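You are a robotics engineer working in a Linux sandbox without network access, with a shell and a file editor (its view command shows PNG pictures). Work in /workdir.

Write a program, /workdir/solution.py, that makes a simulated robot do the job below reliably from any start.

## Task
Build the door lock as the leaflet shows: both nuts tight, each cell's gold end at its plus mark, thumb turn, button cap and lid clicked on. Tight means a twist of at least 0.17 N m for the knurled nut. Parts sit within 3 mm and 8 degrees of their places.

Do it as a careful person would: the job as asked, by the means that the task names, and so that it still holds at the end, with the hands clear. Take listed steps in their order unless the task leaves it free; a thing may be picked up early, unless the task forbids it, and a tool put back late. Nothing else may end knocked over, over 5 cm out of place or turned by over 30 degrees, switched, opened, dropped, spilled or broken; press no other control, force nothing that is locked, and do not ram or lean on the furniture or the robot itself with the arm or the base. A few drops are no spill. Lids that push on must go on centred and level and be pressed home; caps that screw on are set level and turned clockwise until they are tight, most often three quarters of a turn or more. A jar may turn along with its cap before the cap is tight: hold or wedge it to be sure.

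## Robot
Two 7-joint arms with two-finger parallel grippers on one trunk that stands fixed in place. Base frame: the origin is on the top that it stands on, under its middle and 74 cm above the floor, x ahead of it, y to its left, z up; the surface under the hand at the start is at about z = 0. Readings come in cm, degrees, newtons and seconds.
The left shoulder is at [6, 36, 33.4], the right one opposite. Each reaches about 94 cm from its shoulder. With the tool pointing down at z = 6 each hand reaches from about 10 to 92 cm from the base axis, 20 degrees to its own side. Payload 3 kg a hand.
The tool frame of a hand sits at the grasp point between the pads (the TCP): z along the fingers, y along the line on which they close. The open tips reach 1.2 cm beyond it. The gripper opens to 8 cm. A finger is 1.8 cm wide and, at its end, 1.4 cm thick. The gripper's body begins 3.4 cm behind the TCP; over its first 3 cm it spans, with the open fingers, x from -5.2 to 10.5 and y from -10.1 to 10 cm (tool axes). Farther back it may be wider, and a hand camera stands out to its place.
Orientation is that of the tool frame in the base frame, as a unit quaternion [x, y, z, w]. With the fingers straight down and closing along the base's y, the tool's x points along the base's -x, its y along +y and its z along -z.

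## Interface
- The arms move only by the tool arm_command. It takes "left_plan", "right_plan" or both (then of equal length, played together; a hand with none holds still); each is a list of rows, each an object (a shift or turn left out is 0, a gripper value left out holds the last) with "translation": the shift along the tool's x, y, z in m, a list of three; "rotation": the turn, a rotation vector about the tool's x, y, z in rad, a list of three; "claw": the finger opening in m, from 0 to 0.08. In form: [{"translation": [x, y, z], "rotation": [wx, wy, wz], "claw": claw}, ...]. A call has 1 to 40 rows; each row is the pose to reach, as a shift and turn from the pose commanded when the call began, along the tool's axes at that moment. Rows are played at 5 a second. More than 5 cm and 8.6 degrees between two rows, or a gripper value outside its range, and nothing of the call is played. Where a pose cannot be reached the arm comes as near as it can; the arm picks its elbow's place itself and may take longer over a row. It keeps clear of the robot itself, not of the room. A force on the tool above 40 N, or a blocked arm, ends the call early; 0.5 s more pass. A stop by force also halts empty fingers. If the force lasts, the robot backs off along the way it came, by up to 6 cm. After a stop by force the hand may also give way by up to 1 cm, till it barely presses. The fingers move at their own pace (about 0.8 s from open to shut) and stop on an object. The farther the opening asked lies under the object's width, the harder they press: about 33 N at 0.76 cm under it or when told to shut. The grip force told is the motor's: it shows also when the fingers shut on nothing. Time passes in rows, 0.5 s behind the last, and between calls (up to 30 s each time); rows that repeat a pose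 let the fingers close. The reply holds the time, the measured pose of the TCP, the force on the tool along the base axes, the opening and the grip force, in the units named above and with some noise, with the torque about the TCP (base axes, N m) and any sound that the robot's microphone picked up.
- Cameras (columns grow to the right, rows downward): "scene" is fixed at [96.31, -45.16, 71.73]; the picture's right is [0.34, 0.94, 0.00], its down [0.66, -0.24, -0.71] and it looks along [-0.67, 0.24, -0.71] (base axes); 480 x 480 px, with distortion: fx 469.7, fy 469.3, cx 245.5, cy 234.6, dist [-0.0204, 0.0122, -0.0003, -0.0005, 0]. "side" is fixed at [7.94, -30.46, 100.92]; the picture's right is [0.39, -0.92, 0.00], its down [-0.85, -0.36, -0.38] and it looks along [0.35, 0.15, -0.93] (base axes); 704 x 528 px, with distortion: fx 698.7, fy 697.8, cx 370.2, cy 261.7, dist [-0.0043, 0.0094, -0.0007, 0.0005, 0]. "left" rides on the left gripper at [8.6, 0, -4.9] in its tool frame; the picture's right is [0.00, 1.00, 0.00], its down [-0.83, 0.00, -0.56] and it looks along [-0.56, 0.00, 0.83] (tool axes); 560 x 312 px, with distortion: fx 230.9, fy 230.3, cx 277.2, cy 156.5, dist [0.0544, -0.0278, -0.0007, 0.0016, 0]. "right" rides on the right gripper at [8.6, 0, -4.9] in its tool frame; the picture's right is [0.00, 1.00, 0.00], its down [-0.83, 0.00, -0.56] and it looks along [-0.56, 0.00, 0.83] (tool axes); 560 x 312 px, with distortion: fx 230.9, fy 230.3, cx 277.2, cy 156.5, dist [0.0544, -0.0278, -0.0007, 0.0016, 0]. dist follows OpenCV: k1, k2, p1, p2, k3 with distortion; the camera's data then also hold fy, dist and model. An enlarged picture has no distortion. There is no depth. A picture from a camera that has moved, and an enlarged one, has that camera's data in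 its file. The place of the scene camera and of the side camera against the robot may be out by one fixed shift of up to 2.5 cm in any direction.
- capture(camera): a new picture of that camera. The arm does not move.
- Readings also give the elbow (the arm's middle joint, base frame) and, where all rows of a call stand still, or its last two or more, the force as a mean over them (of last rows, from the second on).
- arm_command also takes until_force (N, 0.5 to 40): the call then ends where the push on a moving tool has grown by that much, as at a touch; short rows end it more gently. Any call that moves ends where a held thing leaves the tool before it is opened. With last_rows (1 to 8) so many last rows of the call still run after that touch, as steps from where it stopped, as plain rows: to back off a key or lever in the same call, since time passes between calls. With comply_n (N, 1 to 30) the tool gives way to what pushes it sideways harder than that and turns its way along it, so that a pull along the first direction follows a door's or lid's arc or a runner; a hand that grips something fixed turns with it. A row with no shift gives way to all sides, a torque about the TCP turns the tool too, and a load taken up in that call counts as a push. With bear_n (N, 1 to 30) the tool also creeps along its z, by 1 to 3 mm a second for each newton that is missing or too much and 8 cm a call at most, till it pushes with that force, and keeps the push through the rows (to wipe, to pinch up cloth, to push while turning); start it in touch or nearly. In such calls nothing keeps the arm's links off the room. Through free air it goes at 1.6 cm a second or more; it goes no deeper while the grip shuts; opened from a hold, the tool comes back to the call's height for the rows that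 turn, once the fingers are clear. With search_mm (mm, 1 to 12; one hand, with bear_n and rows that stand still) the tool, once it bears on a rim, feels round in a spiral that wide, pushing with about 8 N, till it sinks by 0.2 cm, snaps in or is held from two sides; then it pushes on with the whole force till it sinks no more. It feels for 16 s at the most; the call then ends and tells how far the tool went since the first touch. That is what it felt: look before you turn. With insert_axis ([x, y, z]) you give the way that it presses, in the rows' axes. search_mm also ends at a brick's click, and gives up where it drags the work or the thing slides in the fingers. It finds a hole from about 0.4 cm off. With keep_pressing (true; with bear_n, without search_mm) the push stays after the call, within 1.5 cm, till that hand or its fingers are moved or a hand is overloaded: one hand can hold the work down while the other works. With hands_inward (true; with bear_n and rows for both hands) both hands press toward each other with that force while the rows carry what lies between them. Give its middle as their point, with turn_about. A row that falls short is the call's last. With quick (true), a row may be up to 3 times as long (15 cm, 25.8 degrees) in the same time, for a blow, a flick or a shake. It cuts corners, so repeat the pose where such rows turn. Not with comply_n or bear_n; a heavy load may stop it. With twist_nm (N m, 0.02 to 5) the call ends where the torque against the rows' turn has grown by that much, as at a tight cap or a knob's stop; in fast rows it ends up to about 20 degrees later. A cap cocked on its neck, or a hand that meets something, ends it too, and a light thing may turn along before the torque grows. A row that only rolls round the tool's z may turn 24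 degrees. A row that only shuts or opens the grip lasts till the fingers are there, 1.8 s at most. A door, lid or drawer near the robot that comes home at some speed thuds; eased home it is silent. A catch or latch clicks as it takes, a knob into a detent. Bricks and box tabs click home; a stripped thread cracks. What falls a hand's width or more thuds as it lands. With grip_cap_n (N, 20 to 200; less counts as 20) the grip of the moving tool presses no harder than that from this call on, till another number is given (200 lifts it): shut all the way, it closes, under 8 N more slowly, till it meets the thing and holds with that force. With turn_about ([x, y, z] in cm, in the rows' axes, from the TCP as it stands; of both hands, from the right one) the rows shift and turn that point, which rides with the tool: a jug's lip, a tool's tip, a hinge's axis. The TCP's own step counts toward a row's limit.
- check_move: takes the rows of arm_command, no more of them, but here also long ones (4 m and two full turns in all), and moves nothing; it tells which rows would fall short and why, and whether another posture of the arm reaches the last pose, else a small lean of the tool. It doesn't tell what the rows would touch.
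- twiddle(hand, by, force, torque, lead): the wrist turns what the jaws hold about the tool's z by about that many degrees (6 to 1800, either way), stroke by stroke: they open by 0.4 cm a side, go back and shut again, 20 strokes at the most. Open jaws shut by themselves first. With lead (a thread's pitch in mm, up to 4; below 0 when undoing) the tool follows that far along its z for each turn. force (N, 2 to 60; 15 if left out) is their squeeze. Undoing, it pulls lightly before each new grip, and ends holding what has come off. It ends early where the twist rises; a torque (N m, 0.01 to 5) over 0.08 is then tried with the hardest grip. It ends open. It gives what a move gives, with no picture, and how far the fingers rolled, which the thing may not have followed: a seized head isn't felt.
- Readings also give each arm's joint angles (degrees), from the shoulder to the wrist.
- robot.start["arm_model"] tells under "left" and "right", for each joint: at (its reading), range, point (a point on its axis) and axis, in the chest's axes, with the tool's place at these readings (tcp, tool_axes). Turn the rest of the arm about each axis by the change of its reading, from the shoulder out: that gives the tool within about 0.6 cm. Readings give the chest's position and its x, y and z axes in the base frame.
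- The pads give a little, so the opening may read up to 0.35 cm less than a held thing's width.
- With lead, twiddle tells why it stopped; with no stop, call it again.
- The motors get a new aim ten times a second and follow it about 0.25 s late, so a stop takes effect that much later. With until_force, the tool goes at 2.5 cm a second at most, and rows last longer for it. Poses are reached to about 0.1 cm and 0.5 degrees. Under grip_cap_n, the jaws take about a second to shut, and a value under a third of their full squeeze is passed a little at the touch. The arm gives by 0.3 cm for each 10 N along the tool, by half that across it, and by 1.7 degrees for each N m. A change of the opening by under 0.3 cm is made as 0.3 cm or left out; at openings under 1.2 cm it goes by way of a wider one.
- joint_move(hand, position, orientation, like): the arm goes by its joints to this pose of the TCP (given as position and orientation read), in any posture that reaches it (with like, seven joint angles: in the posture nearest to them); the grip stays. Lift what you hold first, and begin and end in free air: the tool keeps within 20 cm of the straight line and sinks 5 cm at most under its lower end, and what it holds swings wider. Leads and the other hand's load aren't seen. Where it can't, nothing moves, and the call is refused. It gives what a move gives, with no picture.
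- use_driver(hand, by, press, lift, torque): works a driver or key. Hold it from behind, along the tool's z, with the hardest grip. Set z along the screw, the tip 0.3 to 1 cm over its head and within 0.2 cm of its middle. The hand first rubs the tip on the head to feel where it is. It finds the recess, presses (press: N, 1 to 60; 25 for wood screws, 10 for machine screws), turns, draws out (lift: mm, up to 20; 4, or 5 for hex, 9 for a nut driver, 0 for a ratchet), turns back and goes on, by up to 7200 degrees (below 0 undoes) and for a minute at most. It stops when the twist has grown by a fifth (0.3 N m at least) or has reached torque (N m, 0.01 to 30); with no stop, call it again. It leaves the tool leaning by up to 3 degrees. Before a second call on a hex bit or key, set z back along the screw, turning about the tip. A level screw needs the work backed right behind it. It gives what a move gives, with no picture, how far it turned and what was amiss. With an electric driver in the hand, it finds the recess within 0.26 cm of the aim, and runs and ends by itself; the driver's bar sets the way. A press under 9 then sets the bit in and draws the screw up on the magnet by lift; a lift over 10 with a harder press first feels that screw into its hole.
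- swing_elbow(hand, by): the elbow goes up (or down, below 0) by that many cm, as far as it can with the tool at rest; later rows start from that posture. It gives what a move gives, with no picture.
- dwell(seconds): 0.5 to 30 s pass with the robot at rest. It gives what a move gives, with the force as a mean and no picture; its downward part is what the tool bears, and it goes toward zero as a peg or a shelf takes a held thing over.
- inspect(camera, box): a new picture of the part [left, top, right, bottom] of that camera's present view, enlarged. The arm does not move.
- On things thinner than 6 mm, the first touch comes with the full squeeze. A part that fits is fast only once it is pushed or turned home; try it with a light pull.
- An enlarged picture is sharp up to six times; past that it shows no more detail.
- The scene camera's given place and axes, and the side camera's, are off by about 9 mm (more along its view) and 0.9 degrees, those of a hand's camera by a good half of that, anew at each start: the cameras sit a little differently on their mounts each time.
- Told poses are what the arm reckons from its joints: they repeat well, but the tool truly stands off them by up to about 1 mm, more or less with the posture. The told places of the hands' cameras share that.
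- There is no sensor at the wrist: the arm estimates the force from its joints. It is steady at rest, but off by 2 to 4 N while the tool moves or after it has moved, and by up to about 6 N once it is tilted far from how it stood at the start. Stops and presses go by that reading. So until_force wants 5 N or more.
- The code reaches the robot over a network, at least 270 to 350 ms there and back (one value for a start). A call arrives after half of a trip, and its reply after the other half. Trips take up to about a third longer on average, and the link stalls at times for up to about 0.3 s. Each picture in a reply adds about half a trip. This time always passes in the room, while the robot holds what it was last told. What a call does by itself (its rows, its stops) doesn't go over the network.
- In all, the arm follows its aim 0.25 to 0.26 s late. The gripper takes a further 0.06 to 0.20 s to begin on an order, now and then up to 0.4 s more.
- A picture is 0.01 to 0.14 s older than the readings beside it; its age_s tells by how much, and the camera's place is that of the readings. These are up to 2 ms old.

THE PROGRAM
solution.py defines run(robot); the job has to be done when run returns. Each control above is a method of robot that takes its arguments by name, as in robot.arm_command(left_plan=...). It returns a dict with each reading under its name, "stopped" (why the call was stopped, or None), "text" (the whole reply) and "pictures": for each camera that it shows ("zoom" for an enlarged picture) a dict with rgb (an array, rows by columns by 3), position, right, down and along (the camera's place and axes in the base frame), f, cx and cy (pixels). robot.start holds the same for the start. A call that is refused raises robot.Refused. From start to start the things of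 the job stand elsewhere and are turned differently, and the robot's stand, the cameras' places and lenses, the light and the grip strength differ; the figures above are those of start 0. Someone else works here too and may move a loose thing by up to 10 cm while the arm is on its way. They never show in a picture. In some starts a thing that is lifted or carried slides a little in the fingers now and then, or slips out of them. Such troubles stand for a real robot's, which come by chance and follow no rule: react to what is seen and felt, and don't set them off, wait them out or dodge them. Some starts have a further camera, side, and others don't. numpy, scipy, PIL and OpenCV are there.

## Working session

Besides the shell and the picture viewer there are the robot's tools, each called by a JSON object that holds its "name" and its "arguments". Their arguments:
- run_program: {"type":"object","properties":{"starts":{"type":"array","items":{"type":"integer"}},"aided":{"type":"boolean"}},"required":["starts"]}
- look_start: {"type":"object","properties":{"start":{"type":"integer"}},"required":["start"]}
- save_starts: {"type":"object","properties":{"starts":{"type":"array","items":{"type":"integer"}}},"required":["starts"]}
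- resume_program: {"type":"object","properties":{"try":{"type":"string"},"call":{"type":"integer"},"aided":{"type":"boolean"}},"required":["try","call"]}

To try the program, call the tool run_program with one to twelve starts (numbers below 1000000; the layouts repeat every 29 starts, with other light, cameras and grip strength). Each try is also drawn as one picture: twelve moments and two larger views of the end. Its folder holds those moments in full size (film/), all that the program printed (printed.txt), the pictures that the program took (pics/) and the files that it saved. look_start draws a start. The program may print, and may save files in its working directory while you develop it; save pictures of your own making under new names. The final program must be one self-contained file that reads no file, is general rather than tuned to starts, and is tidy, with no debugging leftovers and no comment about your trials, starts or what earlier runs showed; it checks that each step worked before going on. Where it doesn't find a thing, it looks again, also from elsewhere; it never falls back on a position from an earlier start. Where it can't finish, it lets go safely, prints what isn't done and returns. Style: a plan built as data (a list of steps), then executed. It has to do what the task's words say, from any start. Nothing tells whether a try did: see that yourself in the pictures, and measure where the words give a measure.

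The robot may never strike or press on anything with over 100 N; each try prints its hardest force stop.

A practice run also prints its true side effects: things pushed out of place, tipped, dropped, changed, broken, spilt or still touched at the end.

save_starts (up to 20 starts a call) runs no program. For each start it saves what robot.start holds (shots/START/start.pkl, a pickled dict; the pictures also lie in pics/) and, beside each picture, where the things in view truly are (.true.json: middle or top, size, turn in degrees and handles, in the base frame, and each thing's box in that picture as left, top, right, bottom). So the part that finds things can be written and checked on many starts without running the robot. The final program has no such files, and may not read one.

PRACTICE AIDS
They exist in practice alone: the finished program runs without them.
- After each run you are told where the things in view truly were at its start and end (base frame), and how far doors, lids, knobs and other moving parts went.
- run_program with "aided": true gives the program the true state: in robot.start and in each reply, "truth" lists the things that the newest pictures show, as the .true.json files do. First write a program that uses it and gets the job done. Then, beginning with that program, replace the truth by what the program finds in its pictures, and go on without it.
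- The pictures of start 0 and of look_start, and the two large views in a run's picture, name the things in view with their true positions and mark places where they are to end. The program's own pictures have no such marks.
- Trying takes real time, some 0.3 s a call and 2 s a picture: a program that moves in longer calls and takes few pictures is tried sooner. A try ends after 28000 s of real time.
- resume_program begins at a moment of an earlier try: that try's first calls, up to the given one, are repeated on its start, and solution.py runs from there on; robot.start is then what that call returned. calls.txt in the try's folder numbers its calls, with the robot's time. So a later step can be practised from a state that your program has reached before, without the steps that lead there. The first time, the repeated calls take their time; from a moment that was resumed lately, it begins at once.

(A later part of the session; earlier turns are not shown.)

```bash
cd /workdir && for s in 22 19 1; do echo "-- $s"; grep -B3 -A2 "did not get where" runs/025_start$s/trace.txt | cut -c1-190 | head -32; done; echo "-- 9"; grep -B3 -A2 "did not get where" runs/025_start9/trace.txt | cut -c1-190 | head -20
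```

```text
-- 22
142: over seat [-0.02 -0.06 -0.00 -0.07 -0.24 -0.05] [1.10 -0.60 2.00]
143: down True [0.07 0.04 0.18] [-0.40 0.50 1.30] TRUE [-0.04 -0.19 -0.16] 0 tilt 0
145:    >> arm_command None stopped in row 1 (left hand): the held thing left the tool; the commanded pose is now the measured one
145:    !! trouble: the left hand did not get where it was sent
150: pressed [0.03 -0.15 0.13] [0.70 -0.10 2.40] 0 TRUE [0.06 0.01 -0.06] 0 tilt 11
152: seated [0.13 0.12 -0.19 -0.24 0.21 0.46] 0.69 0.90 0.49 TRUE [0.02 -0.02 0.00] 0 tilt 11
--
194: over seat [0.04 0.03 -0.00 -0.07 0.15 0.14] [0.70 1.30 -0.50]
195: down False [0.01 -0.01 0.00] [0.30 1.80 4.40] TRUE [-0.06 -0.07 -0.13] 1 tilt 0
197:    >> arm_command None stopped in row 3 (left hand): the held thing left the tool; the commanded pose is now the measured one
197:    !! trouble: the left hand did not get where it was sent
201: seated [-0.00 0.02 -0.05 0.64 1.15 -0.26] 0.97 1.00 1.00 TRUE [-0.10 -0.01 -0.05] 1 tilt 0
203: station left [-6.00 -18.00 0.70] 336.80
-- 19
347: over seat [-0.02 -0.02 -0.02 -0.12 -0.12 -0.23] [-0.70 0.10 2.50]
348: down False [0.01 -0.02 -0.04] [0.70 -1.60 3.70] TRUE [-0.07 0.03 -0.13] 0 tilt 0
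350:    >> arm_command None stopped in row 3 (left hand): the held thing left the tool; the commanded pose is now the measured one
350:    !! trouble: the left hand did not get where it was sent
354: seated [0.04 -0.01 -0.08 0.99 0.85 -0.35] 0.94 1.00 1.00 TRUE [-0.12 0.06 -0.05] -1 tilt 0
354: == bolt relay right 10.56 6.40 0.00 624.00
--
364: near [0.03 -0.04 -0.00 -0.00 -0.00 -0.33] 0.81 TRUE [-0.07 -0.03 -0.05] -0 tilt 0
366: grip [0.02 0.02 -0.03 0.10 0.05 0.21] 6.36 6.40 [33.20]
367:    >> arm_command None stopped in row 5 (right hand): the held thing left the tool; the commanded pose is now the measured one
367:    !! trouble: the right hand did not get where it was sent
370:    !! trouble: it has slipped
372: set down [-0.01 -0.00 -0.11] [2.60 1.70 1.90]
-- 1
223: down True [0.04 -0.07 0.42] [-0.90 -0.50 0.20] TRUE [0.00 0.12 -0.41] -5 tilt 2
225: down False [-0.01 0.01 0.04] [-1.00 0.80 3.70] TRUE [0.00 0.02 -0.11] -5 tilt 2
227:    >> arm_command None stopped in row 2 (left hand): the force on the tool passed its limit at 95 N (the readings are from after the stop); the commanded pose is now the measured one
227:    !! trouble: the left hand did not get where it was sent
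228:    !! trouble: the left hand did not get where it was sent
232: seated [0.07 0.03 -0.09 0.79 1.00 0.07] 0.96 1.00 1.00 TRUE [-0.05 -0.01 -0.05] -5 tilt 0
232: == bolt relay left 10.86 2.00 15.00 393.30
--
239: near [0.02 -0.03 -0.01 0.00 -0.00 -0.26] 0.88 TRUE [0.02 -0.03 -0.06] 0 tilt 0
241: grip [0.01 0.04 -0.03 0.14 0.04 -0.19] 1.94 2.00 [40.80]
242:    >> arm_command None stopped in row 4 (left hand): the held thing left the tool; the commanded pose is now the measured one
242:    !! trouble: the left hand did not get where it was sent
242: DROPPED bolt [30.99 -39.26 10.17] [([30.6, -41.6, 0.0], 0)]
248: station right [21.00 0.00 0.70] 428.20
--
459: near [-0.03 -0.03 -0.07 -0.01 -0.00 -0.06] 0.89 TRUE [-0.00 -0.08 -0.12] -0 tilt 0
461: grip [-0.03 0.00 -0.05 -0.02 -0.17 0.12] 3.56 4.20 [41.60]
462:    >> arm_command None stopped in row 4 (right hand): the held thing left the tool; the commanded pose is now the measured one
462:    !! trouble: the right hand did not get where it was sent
462: DROPPED cover [53.75 -59.52 12.23] [([53.9, -60.4, 0.0], 0)]
465: station right [36.00 21.00 0.70] 834.90
-- 9
244: examine bolt [31.49 2.19 0.00] -90.07 0 ['0:0.81/0.97'] TRUE [0.01 0.09 -0.05] 1 tilt 0
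246: near [-0.01 -0.03 -0.04 0.00 -0.01 -0.05] 0.92 TRUE [-0.02 0.11 -0.09] 0 tilt 0
248: grip [0.01 0.00 0.00 0.00 0.01 0.11] 1.97 2.00 [30.70]
252:    !! trouble: the left hand did not get where it was sent
256: in hand [-0.15 -0.00 0.01 0.00 0.01 0.01] 0.80 [-0.11 0.00 -0.01 0.04 0.19 -0.05] 0.79 1.97
258: set down [-0.00 0.02 -0.05] [1.10 2.10 -0.40]
--
269: examine bolt [31.43 2.25 0.00] -0.27 0 ['0:0.84/1.00', '90:0.44/0.32', '90:0.00/0.00', '90:0.00/0.00'] TRUE [0.01 0.02 -0.05] -0 tilt 0
270: near [-0.02 -0.00 -0.06 -0.00 -0.01 0.10] 0.85 TRUE [-0.01 0.02 -0.11] -0 tilt 0
272: grip [-0.02 -0.02 -0.03 -0.00 -0.12 0.18] 1.97 2.00 [31.60]
276:    !! trouble: the left hand did not get where it was sent
280: in hand [0.07 -0.00 -0.03 0.00 -0.01 0.20] 0.79 [0.19 -0.01 -0.06 0.28 -0.61 0.27] 0.90 1.97
282: set down [-0.03 -0.01 0.05] [0.40 0.40 1.50]
--
293: examine bolt [31.25 2.14 0.00] 0.05 0 ['0:0.93/1.10', '90:0.45/0.32', '90:0.00/0.00', '90:0.00/0.00'] TRUE [-0.09 0.04 -0.05] 0 tilt 0
294: near [0.01 0.00 -0.04 0.00 -0.00 -0.14] 0.95 TRUE [-0.07 0.04 -0.09] 0 tilt 0
296: grip [-0.04 0.00 -0.06 0.11 0.00 0.27] 1.97 2.00 [31.20]
300:    !! trouble: the left hand did not get where it was sent
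304: in hand [-0.05 -0.00 0.07 0.00 0.01 -0.08] 0.81 [-0.03 -0.00 0.06 0.03 0.16 -0.13] 0.79 1.97
306: set down [0.03 0.02 -0.01] [0.60 -0.20 -0.90]
```

```bash
cd /workdir && ls && wc -l src/*.py exp/*.py *.py | tail -50 && ls runs | tail -20
```

```text
bad0.pkl
bad1.pkl
bad2.pkl
build.py
colours.py
dev.py
ed.py
exp
fh0.pkl
fh1.pkl
fh2.pkl
fitparts.py
fitplate.py
fitplate2.py
fitplate3.py
grab.py
lay.py
lib.py
m9.pkl
mkset.py
mkset2.py
montage.py
o1.txt
o2.txt
ortho.py
pics
plate0.pkl
plate_cam.pkl
plate_tool.pkl
plates.pkl
probe_rows.pkl
runs
set_close.pkl
set_survey.pkl
shots
show.py
showplan.sh
solution.py
spots.pkl
src
src_v1
src_v2
src_v3
start0
summ.py
t_a.py
t_align.py
t_align2.py
t_an.py
t_an2.py
t_an3.py
t_an4.py
t_an5.py
t_arm.py
t_arm2.py
t_b2.py
t_bad.py
t_base.py
t_bias.py
t_cal.py
t_cal2.py
t_col.py
t_cover.py
t_ex.py
t_fh.py
t_fing.py
t_fing2.py
t_fit.py
t_hist.py
t_id.py
t_leaf.py
t_mount.py
t_one.py
t_park.py
t_plan.py
t_plan2.py
t_plates.py
t_probe.py
t_probe2.py
t_probe3.py
t_rack.py
t_rec.py
t_ref.py
t_rel.py
t_scale.py
t_scale2.py
t_spot.py
t_spot2.py
t_spread.py
t_why.py
t_x.py
t_y.py
trace.txt
truth.py
view
xlib.py
     4 t_a.py
    30 t_align.py
    29 t_align2.py
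    15 t_an.py
    18 t_an2.py
     4 t_an3.py
    11 t_an4.py
    13 t_an5.py
    23 t_arm.py
     7 t_arm2.py
    14 t_b2.py
     6 t_bad.py
    41 t_base.py
    19 t_bias.py
    18 t_cal.py
    17 t_cal2.py
    36 t_col.py
    24 t_cover.py
    19 t_ex.py
     9 t_fh.py
    11 t_fing.py
    28 t_fing2.py
    15 t_fit.py
     5 t_hist.py
    18 t_id.py
     9 t_leaf.py
    11 t_mount.py
     8 t_one.py
     4 t_park.py
    24 t_plan.py
    17 t_plan2.py
    16 t_plates.py
    14 t_probe.py
    17 t_probe2.py
    16 t_probe3.py
    14 t_rack.py
    26 t_rec.py
    12 t_ref.py
    43 t_rel.py
    25 t_scale.py
    19 t_scale2.py
    14 t_spot.py
    20 t_spot2.py
    10 t_spread.py
    41 t_why.py
     4 t_x.py
     4 t_y.py
    14 truth.py
    40 xlib.py
  5643 total
017_start1
018_start3
019_start0
020_start0
020_start1
020_start4
020_start6
021_start4
021_start6
021_start7
021_start8
022_start4
023_start4
024_start4
025_start0
025_start1
025_start19
025_start2
025_start22
025_start9
```

```bash
cd /workdir && cat src/a_geom.py src/b_arm.py
```

```text
"""Builds the door lock of the leaflet with two arms and their hand cameras.

Lengths are in cm and angles in degrees unless a name says otherwise. A pose is a 4 x 4 matrix.
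"""
import itertools
from contextlib import suppress
from dataclasses import dataclass, replace
from functools import cache, cached_property

import cv2
import numpy as np
from scipy import ndimage
from scipy.spatial import ConvexHull
from scipy.spatial.distance import cdist
from scipy.spatial.transform import Rotation


# ---------------------------------------------------------------- poses

def pose(xyz=(0, 0, 0), yaw=0.0):
    """A shift and a turn about z."""
    c, s = np.cos(np.radians(yaw)), np.sin(np.radians(yaw))
    return np.array([[c, -s, 0, xyz[0]], [s, c, 0, xyz[1]], [0, 0, 1, xyz[2]], [0, 0, 0, 1.0]])


def shift(x=0.0, y=0.0, z=0.0):
    return pose((x, y, z))


def twist(v):
    """The pose given by three shifts and a rotation vector."""
    T = pose(v[:3])
    T[:3, :3] = cv2.Rodrigues(np.radians(np.array(v[3:6], float)))[0]
    return T


def turn(x=0.0, y=0.0, z=0.0):
    return twist([0, 0, 0, x, y, z])


def untwist(T):
    return np.r_[T[:3, 3], Rotation.from_matrix(T[:3, :3]).as_rotvec(degrees=True)]


def inv(T):
    out = np.eye(4)
    out[:3, :3] = T[:3, :3].T
    out[:3, 3] = -T[:3, :3].T @ T[:3, 3]
    return out


def apply(T, points):
    return np.asarray(points, float) @ T[:3, :3].T + T[:3, 3]


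def yaw_of(T):
    return np.degrees(np.arctan2(T[1, 0], T[0, 0]))


def tilt_of(T):
    return np.degrees(np.arccos(np.clip(T[2, 2], -1, 1)))


def wrap(angle, period=360.0):
    return (angle + period / 2) % period - period / 2


def norm(v, axis=-1):
    return np.sqrt(np.sum(np.square(v), axis=axis))


# ---------------------------------------------------------------- shapes

class Solid:
    """A convex piece of one colour. A flat one is a mark on a face that looks along `facing`.

    The outline of a piece that is not `sharp` does not show as a clean edge.
    """

    def __init__(self, points, colour, facing=None, sharp=True):
        self.points = np.array(points, float)
        self.colour, self.sharp = colour, sharp
        self.facing = None if facing is None else np.array(facing, float)
        self._planes = None

    @property
    def planes(self):
        if self._planes is None:
            self._planes = np.unique(ConvexHull(self.points).equations.round(5), axis=0)
        return self._planes

    def moved(self, T):
        facing = None if self.facing is None else T[:3, :3] @ self.facing
        out = Solid(apply(T, self.points), self.colour, facing, self.sharp)
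        if facing is None:
            out._planes = self.planes @ inv(T)
        return out

    def skin(self, spacing):
        """Points on the surface, about `spacing` apart."""
        found = []
        for a, b, c in self.points[ConvexHull(self.points).simplices]:
            n = int(max(norm(b - a), norm(c - a)) / spacing * 1.5) + 1
            u, v = np.nonzero(np.add.outer(np.arange(n + 1), np.arange(n + 1)) <= n)
            found.append(a + np.outer(u / n, b - a) + np.outer(v / n, c - a))
        found = np.vstack(found)
        found = found[np.argsort(-norm(found - self.points.mean(0)))]
        return found[np.unique(np.round(found / spacing), axis=0, return_index=True)[1]]


def circle(x, y, z, r, n=28):
    a = np.arange(n) * 2 * np.pi / n
    r = r * (1 + (np.pi / n) ** 2 / 3)
    return np.c_[x + r * np.cos(a), y + r * np.sin(a), np.full(n, z, float)]


def block(x, y, z, colour, bevel=0.0):
    """A box between the limits x, y and z, with its edges rounded by `bevel`."""
    inner = np.array(list(itertools.product(*[(lo + bevel, hi - bevel) for lo, hi in (x, y, z)])))
    if not bevel:
        return Solid(inner, colour)
    out = np.sign(inner - inner.mean(0))
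    ways = np.array([w for w in itertools.product((0, 1), repeat=3) if any(w)], float)
    ways /= norm(ways)[:, None]
    return Solid((inner[:, None] + bevel * out[:, None] * ways).reshape(-1, 3), colour)


def rod(x, y, z, r, colour, bevel=0.0):
    """An upright cylinder between the heights z, with its top edge cut by `bevel`."""
    rings = [circle(x, y, z[0], r), circle(x, y, z[1] - bevel, r)]
    return Solid(np.vstack(rings + ([circle(x, y, z[1], r - bevel)] if bevel else [])), colour)


def disc(x, y, z, r, colour):
    return Solid(circle(x, y, z, r), colour, (0, 0, 1))


def patch(x, y, z, colour, sharp=True):
    return Solid([(u, v, z) for u in x for v in y], colour, (0, 0, 1), sharp)


def placed(solids, T):
    return [s.moved(T) for s in solids]


def blocked(eye, points, solids):
    """Which of the points are hidden from the eye by any of the solids."""
    rays = points - eye
    lengths = norm(rays)
    hidden = np.zeros(len(points), bool)
    for s in solids:
        if s.facing is not None:
            continue
        middle = s.points.mean(0) - eye
        reach = np.max(norm(s.points - eye - middle))
        near = np.flatnonzero((middle @ middle - (rays @ middle / lengths) ** 2 < reach ** 2) & ~hidden)
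        if len(near):
            rate = rays[near] @ s.planes[:, :3].T
            gap = -(s.planes[:, :3] @ eye + s.planes[:, 3] + 0.008)
            t = gap / np.where(np.abs(rate) < 1e-9, 1e-9, rate)
            enter = np.where(rate < -1e-9, t, 0).max(1)
            hidden[near] = enter < np.where(rate < -1e-9, 1, t).min(1).clip(None, 1)
    return hidden


# ---------------------------------------------------------------- pictures

class Picture:
    """A picture with the model of its camera. `at` is the camera's pose: x right, y down, z ahead.

    A hand's picture also knows the pose of the tool.
    """

    def __init__(self, data):
        self.rgb = data['rgb']
        self.height, self.width = self.rgb.shape[:2]
        self.focal = np.array([data['f'], data.get('fy', data['f'])], float)
        self.centre = np.array([data['cx'], data['cy']], float)
        self.dist = np.array(data.get('dist', np.zeros(5)), float)
        self.told = pose(data['position'])
        axes = np.column_stack([data['right'], data['down'], data['along']])
        self.told[:3, :3] = Rotation.from_matrix(axes).as_matrix()
        self.at, self.tool = self.told, None
        self.shades = {}
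        self.known = np.zeros((self.height, self.width), np.float32)

    @cached_property
    def light(self):
        """The picture in linear light, in which blur leaves an edge in its place."""
        return cv2.GaussianBlur((self.rgb.astype(np.float32) / 255) ** 2.2, (0, 0), 0.7)

    def pixels(self, local):
        """Where points in the camera's own frame show."""
        xy = local[..., :2] / np.maximum(local[..., 2:], 1e-2)
        if self.dist.any():
            k1, k2, p1, p2, _ = self.dist
            x, y = xy[..., 0].clip(-3, 3), xy[..., 1].clip(-3, 3)
            r2 = np.minimum(x * x + y * y, 2.3)
            gain = 1 + k1 * r2 + k2 * r2 * r2
            xy = np.stack([x * gain + 2 * p1 * x * y + p2 * (r2 + 2 * x * x),
                           y * gain + 2 * p2 * x * y + p1 * (r2 + 2 * y * y)], -1)
        return xy * self.focal + self.centre - 0.5

    def project(self, points):
        return self.pixels(apply(inv(self.at), points))

    def inside(self, uv, border=0):
        return np.all((uv >= border) & (uv <= [self.width - 1 - border, self.height - 1 - border]), axis=-1)

    def account_for(self, solids):
        """Marks the pixels that these solids cover as `known`."""
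        for solid in solids:
            local = apply(inv(self.at), solid.points)
            if local[:, 2].min() > 1:
                cv2.fillConvexPoly(self.known, cv2.convexHull(np.rint(self.pixels(local)).astype(np.int32)), 1)

    def on_level(self, uv, z):
        """The points at height z that show at these pixels."""
        K = np.array([[self.focal[0], 0, self.centre[0] - 0.5], [0, self.focal[1], self.centre[1] - 0.5], [0, 0, 1]])
        xy = cv2.undistortPoints(np.array(uv, float).reshape(-1, 1, 2), K, self.dist)[:, 0]
        rays = np.c_[xy, np.ones(len(xy))] @ self.at[:3, :3].T
        return self.at[:3, 3] + rays * ((z - self.at[2, 3]) / np.minimum(rays[:, 2], -1e-3))[:, None]


def tone(light):
    """Brightness with the dark tones spread, for judging contrast."""
    return np.sqrt(255 * light ** (1 / 2.2) + 12)


def sample(image, uv):
    return cv2.remap(image, uv[..., 0].astype(np.float32), uv[..., 1].astype(np.float32), cv2.INTER_LINEAR,
                     borderMode=cv2.BORDER_REPLICATE)


# ---------------------------------------------------------------- the arms
# Joint angles are kept in the right arm's sense; the left arm reads its roll joints the other way.

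HANDS = ('left', 'right')
OTHER = {'left': 'right', 'right': 'left'}
SHOULDER = {'left': np.array([6.0, 36.0, 33.4]), 'right': np.array([6.0, -36.0, 33.4])}
SENSE = {'left': np.array([-1, 1, -1, 1, -1, 1, -1.0]), 'right': np.ones(7)}
MIRROR = {'left': np.array([1, -1, 1.0]), 'right': np.ones(3)}
JOINT_RANGE = np.array([[-164, 164], [-99, 99], [-164, 164], [6, 174], [-164, 164], [-33, 179], [-209, 119.0]])
LIMITS = {h: np.sort(JOINT_RANGE * SENSE[h][:, None], axis=1) for h in HANDS}
LINKS = np.array([[0, 0, 0], [0, 0, 0], [0, 0, 31.6], [8.25, 0, 0], [-8.25, 0, 38.4], [0, 0, 0], [-8.8, 0, 0]])
AXES = (2, 1, 2, 1, 2, 1, 2)
TOOL_LENGTH = 20.7
POINTING_DOWN = turn(y=180)
MOUNT = shift(8.6, 0, -4.9) @ turn(y=-34.2) @ turn(z=90)
TIP = 1.2
EMPTY_HAND = 4.0
CLEAR_HEIGHT = 14.0

# Spheres (x, y, z, radius) that cover each link in its own frame; the last list is in the tool frame.
LINK_SPHERES = [
    [(0, -7.3, 0, 5.8), (0, -3, 0, 5.8), (0, -4, -7, 5.6), (0, -1, -12.5, 5.6), (0, 0, -17, 5.8)],
    [(0, 7.3, 0, 5.8), (0, 3, 0, 5.8), (0, 4, 7, 5.6), (0, 1, 12.5, 5.6), (0, 0, 17, 5.8)],
    [(0, 0, -10, 5.8), (3, 2, -4.5, 5.8), (8.25, 6, 0, 5.5), (8.25, 2, 0, 5.7)],
    [(0, -2, 0, 5.7), (0, -6, 0, 5.5), (-5.2, -2, 4.5, 5.8), (-8.25, 0, 10, 5.8)],
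    [(0, 0, -23, 5.8), (0, 3, -18.5, 5.3), (0, 6.5, -14, 3.8), (0, 8.3, -10, 3.5), (0, 9.3, -6, 3.7),
     (0, 8.3, 0, 5), (0, 4.5, 0, 5.2)],
    [(0, -0.8, 0, 5.2), (-4.5, 0, -0.5, 5.2), (-8.8, 0, -4, 5), (-8.8, 0, 1, 5)],
    [(0, 0, -13, 4.8), (0, -6, -12.3, 3), (0, 0, -7, 3.5), (0, 4, -6.7, 3.3), (0, -4, -6.7, 3.3),
     (0, 7.7, -6.3, 3), (0, -7.7, -6.3, 3), (0, 7.7, -9.5, 3), (0, -7.7, -9.5, 3),
     (-4, 0, -6, 2.5), (-4, 0, -9, 2.5), (5.3, 0, -8, 1.5), (8.8, 0, -5.9, 2.5)],
]
SPHERE_LINK = np.concatenate([[k] * len(s) for k, s in enumerate(LINK_SPHERES)])
SPHERES = np.vstack(LINK_SPHERES)
SPHERES[SPHERE_LINK == 6, 2] += TOOL_LENGTH
FOOT_SPHERES = np.array([(0, 0, 10, 5.9), (0.3, 0, 3, 7.2), (-6, 0, 5, 7.5), (-3, 5, -1, 5), (-3, -5, -1, 5),
                         (-10.5, 4.5, 0, 5.8), (-10.5, -4.5, 0, 5.8)])
OWN_MARGIN = 2.7
MAST_SPHERES = np.array([(0, 0, 2.5, 5.6), (3, 0, 9.5, 4.4), (-2, 0, 9.5, 4.4), (-7, 0, 9.5, 4.4)]
                        + [(0.23 * (12 - z), 0, z, 2.8) for z in np.arange(14, 76, 3.5)] + [(-17, 0, 85, 13)])
STAND_SPHERES = np.vstack([MAST_SPHERES] + [FOOT_SPHERES + [*SHOULDER[h][:2], 0, 0] for h in HANDS])


def rotations(axis, angles):
    """Rotation matrices about y (axis 1) or z (axis 2)."""
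    c, s = np.cos(np.radians(angles)), np.sin(np.radians(angles))
    R = np.zeros(np.shape(angles) + (3, 3))
    i, j = (2, 0) if axis == 1 else (0, 1)
    R[..., axis, axis], R[..., i, i], R[..., j, j], R[..., j, i], R[..., i, j] = 1, c, c, s, -s
    return R


def link_frames(hand, q):
    """Axes (n, 7, 3, 3) and origins (n, 7, 3) of the links for postures q (n, 7)."""
    R, p = np.eye(3), np.tile(SHOULDER[hand], (len(q), 1))
    axes, origins = [], []
    for k in range(7):
        p = p + R @ LINKS[k]
        R = R @ rotations(AXES[k], q[:, k])
        axes.append(R)
        origins.append(p)
    return np.stack(axes, 1), np.stack(origins, 1)


def tool_pose(hand, q):
    R, p = link_frames(hand, np.array([q]))
    T = pose(p[0, 6] + TOOL_LENGTH * R[0, 6, :, 2])
    T[:3, :3] = R[0, 6]
    return T


def tool_points(hand, q):
    R, p = link_frames(hand, q)
    return p[:, 6] + TOOL_LENGTH * R[:, 6, :, 2]


def tool_at(xyz, yaw=0.0, lean=0.0):
    """The tool pointing down, camera behind it as seen along `yaw`, tips leant toward the camera's side."""
    return pose(xyz, yaw) @ POINTING_DOWN @ turn(y=lean)


def postures(hand, T, step=4.0):
    """All postures that give this tool pose, for rolls of the last joint `step` apart."""
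    q7 = np.tile(np.arange(*LIMITS[hand][6], step), 2)
    branch = np.repeat([1, -1], len(q7) // 2)
    R6 = T[:3, :3] @ rotations(2, -q7)
    back = SHOULDER[hand] - (apply(T, [0, 0, -TOOL_LENGTH]) - R6 @ LINKS[6])
    upper, fore = LINKS[2] + LINKS[3], LINKS[4]
    with np.errstate(invalid='ignore'):
        bend = np.arccos((norm(back) ** 2 - upper @ upper - fore @ fore) / (2 * norm(upper) * norm(fore)))
        q4 = np.degrees(bend + np.arctan2(upper[0], upper[2]) - np.arctan2(fore[0], fore[2]))
        v4 = -(rotations(1, -q4) @ upper + fore)
        v6 = np.einsum('nji,nj->ni', R6, back)
        q6 = np.degrees(branch * np.arccos(v4[:, 2] / np.hypot(v6[:, 0], v6[:, 2])) - np.arctan2(v6[:, 0], v6[:, 2]))
    v5 = np.einsum('nij,nj->ni', rotations(1, q6), v6)
    q5 = np.degrees(np.arctan2(0, v4[:, 0]) - np.arctan2(v5[:, 1], v5[:, 0]))
    R3 = R6 @ rotations(1, -q6) @ rotations(2, -q5) @ rotations(1, -q4)
    q1 = np.degrees(np.arctan2(R3[:, 1, 2], R3[:, 0, 2]))
    q2 = np.degrees(np.arccos(R3[:, 2, 2].clip(-1, 1)))
    q3 = np.degrees(np.arctan2(R3[:, 2, 1], -R3[:, 2, 0]))
    q = np.vstack([np.c_[wrap(np.c_[q1 + flip, sign * q2, q3 + flip, q4, q5, q6]), q7]
                   for sign, flip in ((1, 0), (-1, 180))])
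    return q[limit_room(hand, q) > 0]


def limit_room(hand, q):
    return np.minimum(q - LIMITS[hand][:, 0], LIMITS[hand][:, 1] - q).min(-1)


def follow(hand, q, T, steps=4):
    """The postures through which the least joint motion takes the tool straight to T."""
    start = tool_pose(hand, q)
    path = [np.array(q, float)]
    for k in range(1, steps + 1):
        goal, q = between(start, T, k / steps), path[-1].copy()
        for _ in range(3):
            R, p = (a[0] for a in link_frames(hand, q[None]))
            tcp = p[6] + TOOL_LENGTH * R[6, :, 2]
            axes = R[np.arange(7), :, AXES]
            J = np.c_[np.cross(axes, tcp - p), 30 * axes].T
            miss = np.r_[goal[:3, 3] - tcp, 30 * cv2.Rodrigues(goal[:3, :3] @ R[6].T)[0][:, 0]]
            q += np.degrees(J.T @ np.linalg.solve(J @ J.T + 0.01 * np.eye(6), miss))
        path.append(q)


def between(A, B, share):
    return A @ twist(untwist(inv(A) @ B) * share)


def sphere_centres(hand, q):
    R, p = link_frames(hand, q)
    return np.einsum('nkij,kj->nki', R[:, SPHERE_LINK], SPHERES[:, :3] * MIRROR[hand]) + p[:, SPHERE_LINK]
```

```bash
cd /workdir && cat src/c_motion.py
```

```text
# ---------------------------------------------------------------- moving clear of things

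class Trouble(Exception):
    """A step did not work; the program may try it again."""


class Impasse(Exception):
    """The job cannot be brought any further."""


class Refusal(Trouble):
    """The robot would not do a call."""


SELF_PAIRS = np.array([(i, j) for i, j in itertools.combinations(range(len(SPHERES)), 2)
                       if SPHERE_LINK[j] - SPHERE_LINK[i] >= 4
                       or SPHERE_LINK[i] == 4 and SPHERE_LINK[j] == 6 and SPHERES[i, 2] < -5])
JOINT_WEIGHT = np.array([1, 1, 1, 1, 0.6, 0.6, 0.35])
FOLDS = ((-44, 140), (-30, 125), (-35, 105), (-20, 85), (-25, 75))


def folded(way, shoulder, elbow):
    """An arm drawn in toward its own foot, with the tool pointing down."""
    return np.array([way, shoulder, 0, elbow, 0, 180 - shoulder - elbow, 0.0])


class Room:
    """What the links must keep clear of: the robot itself, the table, walls and tall things."""

    def __init__(self):
        self.walls = np.zeros((0, 4))
        self.tall = []
        self.posture, self.parked = {}, {}
        self.random = np.random.default_rng(0)

    def furnish(self, base, stand):
        """Sets the walls behind and beside the work, and a place for each arm to wait that is far from the work."""
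        feet = apply(inv(base), list(SHOULDER.values()))[:, 0]
        back = apply(inv(base), stand.points.mean(0))[1] + 4
        self.walls = np.array([(0, -1, 0, back), (1, 0, 0, max(64, 14 - feet.min())),
                               (-1, 0, 0, max(64, 14 + feet.max()))]) @ inv(base)
        self.tall = [stand]
        places = [*itertools.product(range(-40, 41, 16), range(-20, 21, 10)), *itertools.product((-9, 0, 9), (-4, 4))]
        tools = [base @ tool_at((x, y, 5), yaw) for x, y in places for yaw in range(0, 360, 90)]
        self.parked = {}
        self.parked = {hand: self.waiting_posture(hand, base, tools) for hand in HANDS}

    def waiting_posture(self, hand, base, tools):
        """The folded posture that is least in the way of the other arm at these tool poses, and easy to swing to."""
        theirs = np.vstack([self.choices(OTHER[hand], T)[0][:1] for T in tools])
        centres = sphere_centres(OTHER[hand], theirs).reshape(-1, 3)
        toward = np.degrees(np.arctan2(*(base[:3, 3] - SHOULDER[hand])[1::-1]))

        def cost(q):
            gaps = cdist(centres, sphere_centres(hand, q[None])[0]).reshape(len(theirs), -1).min(1)
            cramped = max(0, 3 - self.clearance(hand, np.linspace(np.r_[toward, q[1:]], q, 16), {}).min())
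            overhead = max(0, 55 - norm((tool_pose(hand, q) - base)[:2, 3]))
            return abs(q[0] - toward) / 30 - q[3] / 25 + 8 * np.clip(26 - gaps, 0, 14).mean() + 3 * cramped + overhead / 6

        return min((folded(way, *bend) for way in range(-135, 136, 15) for bend in FOLDS), key=cost)

    def clearance(self, hand, q, others, load=0.0):
        """The least gap of each posture, with the other arm as in `others` and a ball of radius `load` in hand."""
        centres, radii, links = sphere_centres(hand, q), SPHERES[:, 3], SPHERE_LINK
        i, j = SELF_PAIRS.T
        gaps = [norm(centres[:, i] - centres[:, j]) - radii[i] - radii[j] - np.where(links[i] < 2, OWN_MARGIN, -0.5),
                centres[..., 2] - radii + np.where(links < 6, -4.5, 2)]
        if load:
            centres = np.concatenate([centres, tool_points(hand, q)[:, None]], 1)
            radii, links = np.r_[radii, load], np.r_[links, 6]
        fixed = STAND_SPHERES + np.outer(np.arange(len(STAND_SPHERES)) >= len(MAST_SPHERES), [0, 0, 0, OWN_MARGIN])
        if OTHER[hand] in others:
            other = sphere_centres(OTHER[hand], others[OTHER[hand]][None])[0]
            fixed = np.vstack([fixed, np.c_[other, SPHERES[:, 3] + OWN_MARGIN + 0.5]])
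        outer = links >= 2
        apart = cdist(centres[:, outer].reshape(-1, 3), fixed[:, :3]) - fixed[:, 3]
        gaps.append(apart.min(1).reshape(len(q), -1) - radii[outer])
        gaps += [centres[:, outer] @ wall[:3] + wall[3] - radii[outer] for wall in self.walls]
        gaps += [(centres @ s.planes[:, :3].T + s.planes[:, 3]).max(-1) - radii for s in self.tall]
        return np.concatenate(gaps, 1).min(1)

    def hides(self, eye, points, hand=None):
        """Which points the robot hides from an eye, not counting the hand that carries the eye."""
        balls = np.vstack([STAND_SPHERES] + [np.c_[sphere_centres(h, self.posture[h][None])[0], SPHERES[:, 3]]
                                             [(SPHERE_LINK < 6) | (h != hand)] for h in HANDS])
        rays, centres = points - eye, balls[:, :3] - eye
        share = (rays @ centres.T / norm(rays)[:, None] ** 2).clip(0, 1)
        return (norm(share[..., None] * rays[:, None] - centres) < balls[:, 3]).any(1)

    def strain(self, hand, q):
        """How awkward each posture is; infinite where it is out of range or too near to something."""
        spare, gap = limit_room(hand, q), self.clearance(hand, q, self.parked)
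        cost = ((q[:, 2] / 50) ** 2 + (q[:, 4] / 60) ** 2 + 25 / spare.clip(1) + 6 / gap.clip(0.5, 8)
                + (np.minimum(q[:, 3] - 60, 0) / 15) ** 2)
        return np.where((spare > 7) & (gap > 0.7), cost, np.inf)

    def choices(self, hand, T):
        """Free postures for a tool pose with their costs, the most comfortable first."""
        q = postures(hand, T)
        q = q[(limit_room(hand, q) > 9) & (np.abs(q[:, 2]) < 100) & (np.abs(q[:, 4]) < 120) & (q[:, 3] > 35)]
        cost = self.strain(hand, q) if len(q) else np.zeros(0)
        order = np.argsort(cost)[:np.isfinite(cost).sum()]
        return q[order], cost[order]

    def route(self, hand, start, goal, load):
        """Postures through which straight joint moves lead to the goal, well above the work."""
        ends = np.array([start, goal])
        at_ends = self.clearance(hand, ends, self.posture, load) - 0.3
        floor = min(CLEAR_HEIGHT + 2, tool_points(hand, ends)[:, 2].min()) - 1.5

        def free(a, b):
            q = np.linspace(a, b, 2 + int(np.abs(JOINT_WEIGHT * (b - a)).max() / 2))
            level = link_frames(hand, q)[0][:, 6, 2, 2].max() < -0.2
            need = (at_ends + (cdist(q * JOINT_WEIGHT, ends * JOINT_WEIGHT) - 15).clip(0) / 15).min(1).clip(None, 2.5)
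            return (level and tool_points(hand, q)[:, 2].min() > floor
                    and np.all(self.clearance(hand, q, self.posture, load) > need))

        if free(start, goal):
            return [goal]
        trees = [[[start]], [[goal]]]
        for attempt in range(2500):
            aim = self.random.normal(start + self.random.random() * (goal - start), (15 + attempt / 25) * JOINT_WEIGHT)
            aim = aim.clip(LIMITS[hand][:, 0] + 12, LIMITS[hand][:, 1] - 12)
            grown = []
            for tree in trees:
                path = min(tree, key=lambda p: norm(JOINT_WEIGHT * (p[-1] - aim)))
                for share in (1.0, 0.3):
                    step = path[-1] + share * (aim - path[-1])
                    if free(path[-1], step):
                        tree.append(path + [step])
                        grown += [tree[-1]] * (share == 1)
                        break
            if len(grown) == 2:
                path, short = grown[0] + grown[1][-2::-1], [start]
                while len(path) > 1:
                    path = path[next((k for k in range(len(path) - 1, 1, -1) if free(path[0], path[k])), 1):]
                    short.append(path[0])
                return short[1:]
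        raise Trouble(f'no free way for the {hand} arm')

    def lowered(self, hand, q, height, load):
        """A posture like this one with the tool down at a height, if that is free."""
        T = tool_pose(hand, q)
        way = follow(hand, q, shift(z=min(0, height - T[2, 3])) @ T)
        free = (limit_room(hand, way) > 9) & (self.clearance(hand, way, self.posture, load) > 2.5)
        return way[max(0, [*free, False].index(False) - 1)]


class Arm:
    """One arm with its hand and camera. `load` is how far what it holds stands out from the grasp point."""

    def __init__(self, name, link, room):
        self.name, self.link, self.room = name, link, room
        self.lens = Picture(link.robot.start['pictures'][name])
        self.mount = np.eye(4)
        self.load = 0.0
        self.aim = self.at

    def reading(self, key):
        return np.array(self.link.readings[f'{self.name}_{key}'], float)

    @property
    def at(self):
        T = pose(self.reading('position'))
        T[:3, :3] = Rotation.from_quat(self.reading('orientation')).as_matrix()
        return T

    @property
    def q(self):
        return self.reading('joint angles') * SENSE[self.name]

    @property
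    def width(self):
        return float(self.reading('gripper_width'))

    def play(self, rows, **options):
        return self.link.call('arm_command', **{f'{self.name}_plan': rows}, **options)

    def path(self, poses, **options):
        """Goes through poses, one a row. With until_force or twist_nm it tells whether it was stopped."""
        moves = [untwist(inv(self.aim) @ T) for T in poses]
        stopped = self.play([{'translation': (move[:3] / 100).tolist(), 'rotation': np.radians(move[3:]).tolist()}
                             for move in moves], **options)['stopped']
        astray = norm(untwist(inv(poses[-1]) @ self.at) / [1, 1, 1, 5, 5, 5]) > 0.7
        self.aim = self.at if stopped or astray else poses[-1]
        if stopped and not options or astray and not stopped:
            raise Trouble(f'the {self.name} hand did not get where it was sent')
        return bool(stopped)

    def line(self, goal, pace=2.5, **options):
        """Goes straight, `pace` cm a row."""
        move = untwist(inv(self.aim) @ goal)
        count = int(np.clip(np.ceil(max(norm(move[:3]) / pace, norm(move[3:]) / 7)), 1, 40))
        return self.path([between(self.aim, goal, k / count) for k in range(1, count + 1)], **options)

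    def roll(self, angle):
        """Turns the hand quickly about its own axis."""
        count = int(abs(angle) / 23) + 1
        self.path([self.aim @ turn(z=angle * k / count) for k in range(1, count + 1)])

    def grip(self, opening, **options):
        if self.play([{'claw': float(np.clip(opening, 0, 8)) / 100}], **options)['stopped']:
            self.aim = self.at
        return self.width

    def travel(self, goal):
        """Goes by the joints to a posture on a way that is clear, and level if the hand holds something.

        The robot finds its own way past a piece that it refuses.
        """
        corners, pieces = [self.q, *self.room.route(self.name, self.q, goal, self.load or EMPTY_HAND)], []
        for start, end in zip(corners, corners[1:]):
            way = tool_points(self.name, np.linspace(start, end, 9))
            bow = norm(way - np.linspace(way[0], way[-1], 9)).max()
            count = 1 + int(max(np.sqrt(bow / (1.5 if self.load else 5)), np.abs(JOINT_WEIGHT * (end - start)).max() / 70))
            pieces.extend(np.linspace(start, end, count + 1)[1:])
        height = tool_points(self.name, np.array([self.q, goal]))[:, 2].max()
        for q in pieces[:-1]:
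            with suppress(Refusal):
                self.swing(self.room.lowered(self.name, q, height, self.load) if self.load else q)
        self.swing(goal)

    def swing(self, q):
        T = tool_pose(self.name, q)
        stopped = self.link.call('joint_move', hand=self.name, position=T[:3, 3].tolist(),
                                 orientation=Rotation.from_matrix(T[:3, :3]).as_quat().tolist(),
                                 like=(q * SENSE[self.name]).tolist())['stopped']
        self.aim = T
        if stopped or norm((self.at - T)[:3, 3]) > 2:
            self.aim = self.at
            raise Trouble(f'the {self.name} arm was stopped on its way')

    def picture(self, box=None):
        if box is None:
            data = self.link.call('capture', camera=self.name)['pictures'][self.name]
        else:
            data = self.link.call('inspect', camera=self.name, box=[int(round(b)) for b in box])['pictures']['zoom']
        picture = Picture(data)
        picture.tool = picture.told @ inv(MOUNT)
        picture.tool[:3, 3] = self.reading('position')
        picture.at = picture.tool @ MOUNT @ self.mount
        return picture

    def close_up(self, points, most=4.0):
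        """A picture enlarged to just hold these points."""
        self.lens.at = self.at @ MOUNT @ self.mount
        size = np.array([self.lens.width, self.lens.height])
        uv = self.lens.project(points).clip(0, size)
        half = size / 2 * np.clip(np.max((np.ptp(uv, axis=0) + 16) / size), 1 / most, 1)
        middle = np.clip((uv.min(0) + uv.max(0)) / 2, half, size - half)
        return self.picture(np.r_[middle - half, middle + half])


class Link:
    """The robot, with its newest readings and the number of clicks that it has heard."""

    def __init__(self, robot, room):
        self.robot, self.room, self.readings, self.clicks = robot, room, {}, 0
        self.note(robot.start)

    def note(self, reply):
        self.readings.update(reply)
        for hand in HANDS:
            self.room.posture[hand] = np.array(self.readings[f'{hand}_joint angles'], float) * SENSE[hand]

    def call(self, control, **arguments):
        try:
            reply = getattr(self.robot, control)(**arguments)
        except self.robot.Refused as refusal:
            raise Refusal(f'{control} was refused: {refusal}') from None
        self.note(reply)
        self.clicks += 'snap' in str(reply.get('heard'))
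        return reply
```

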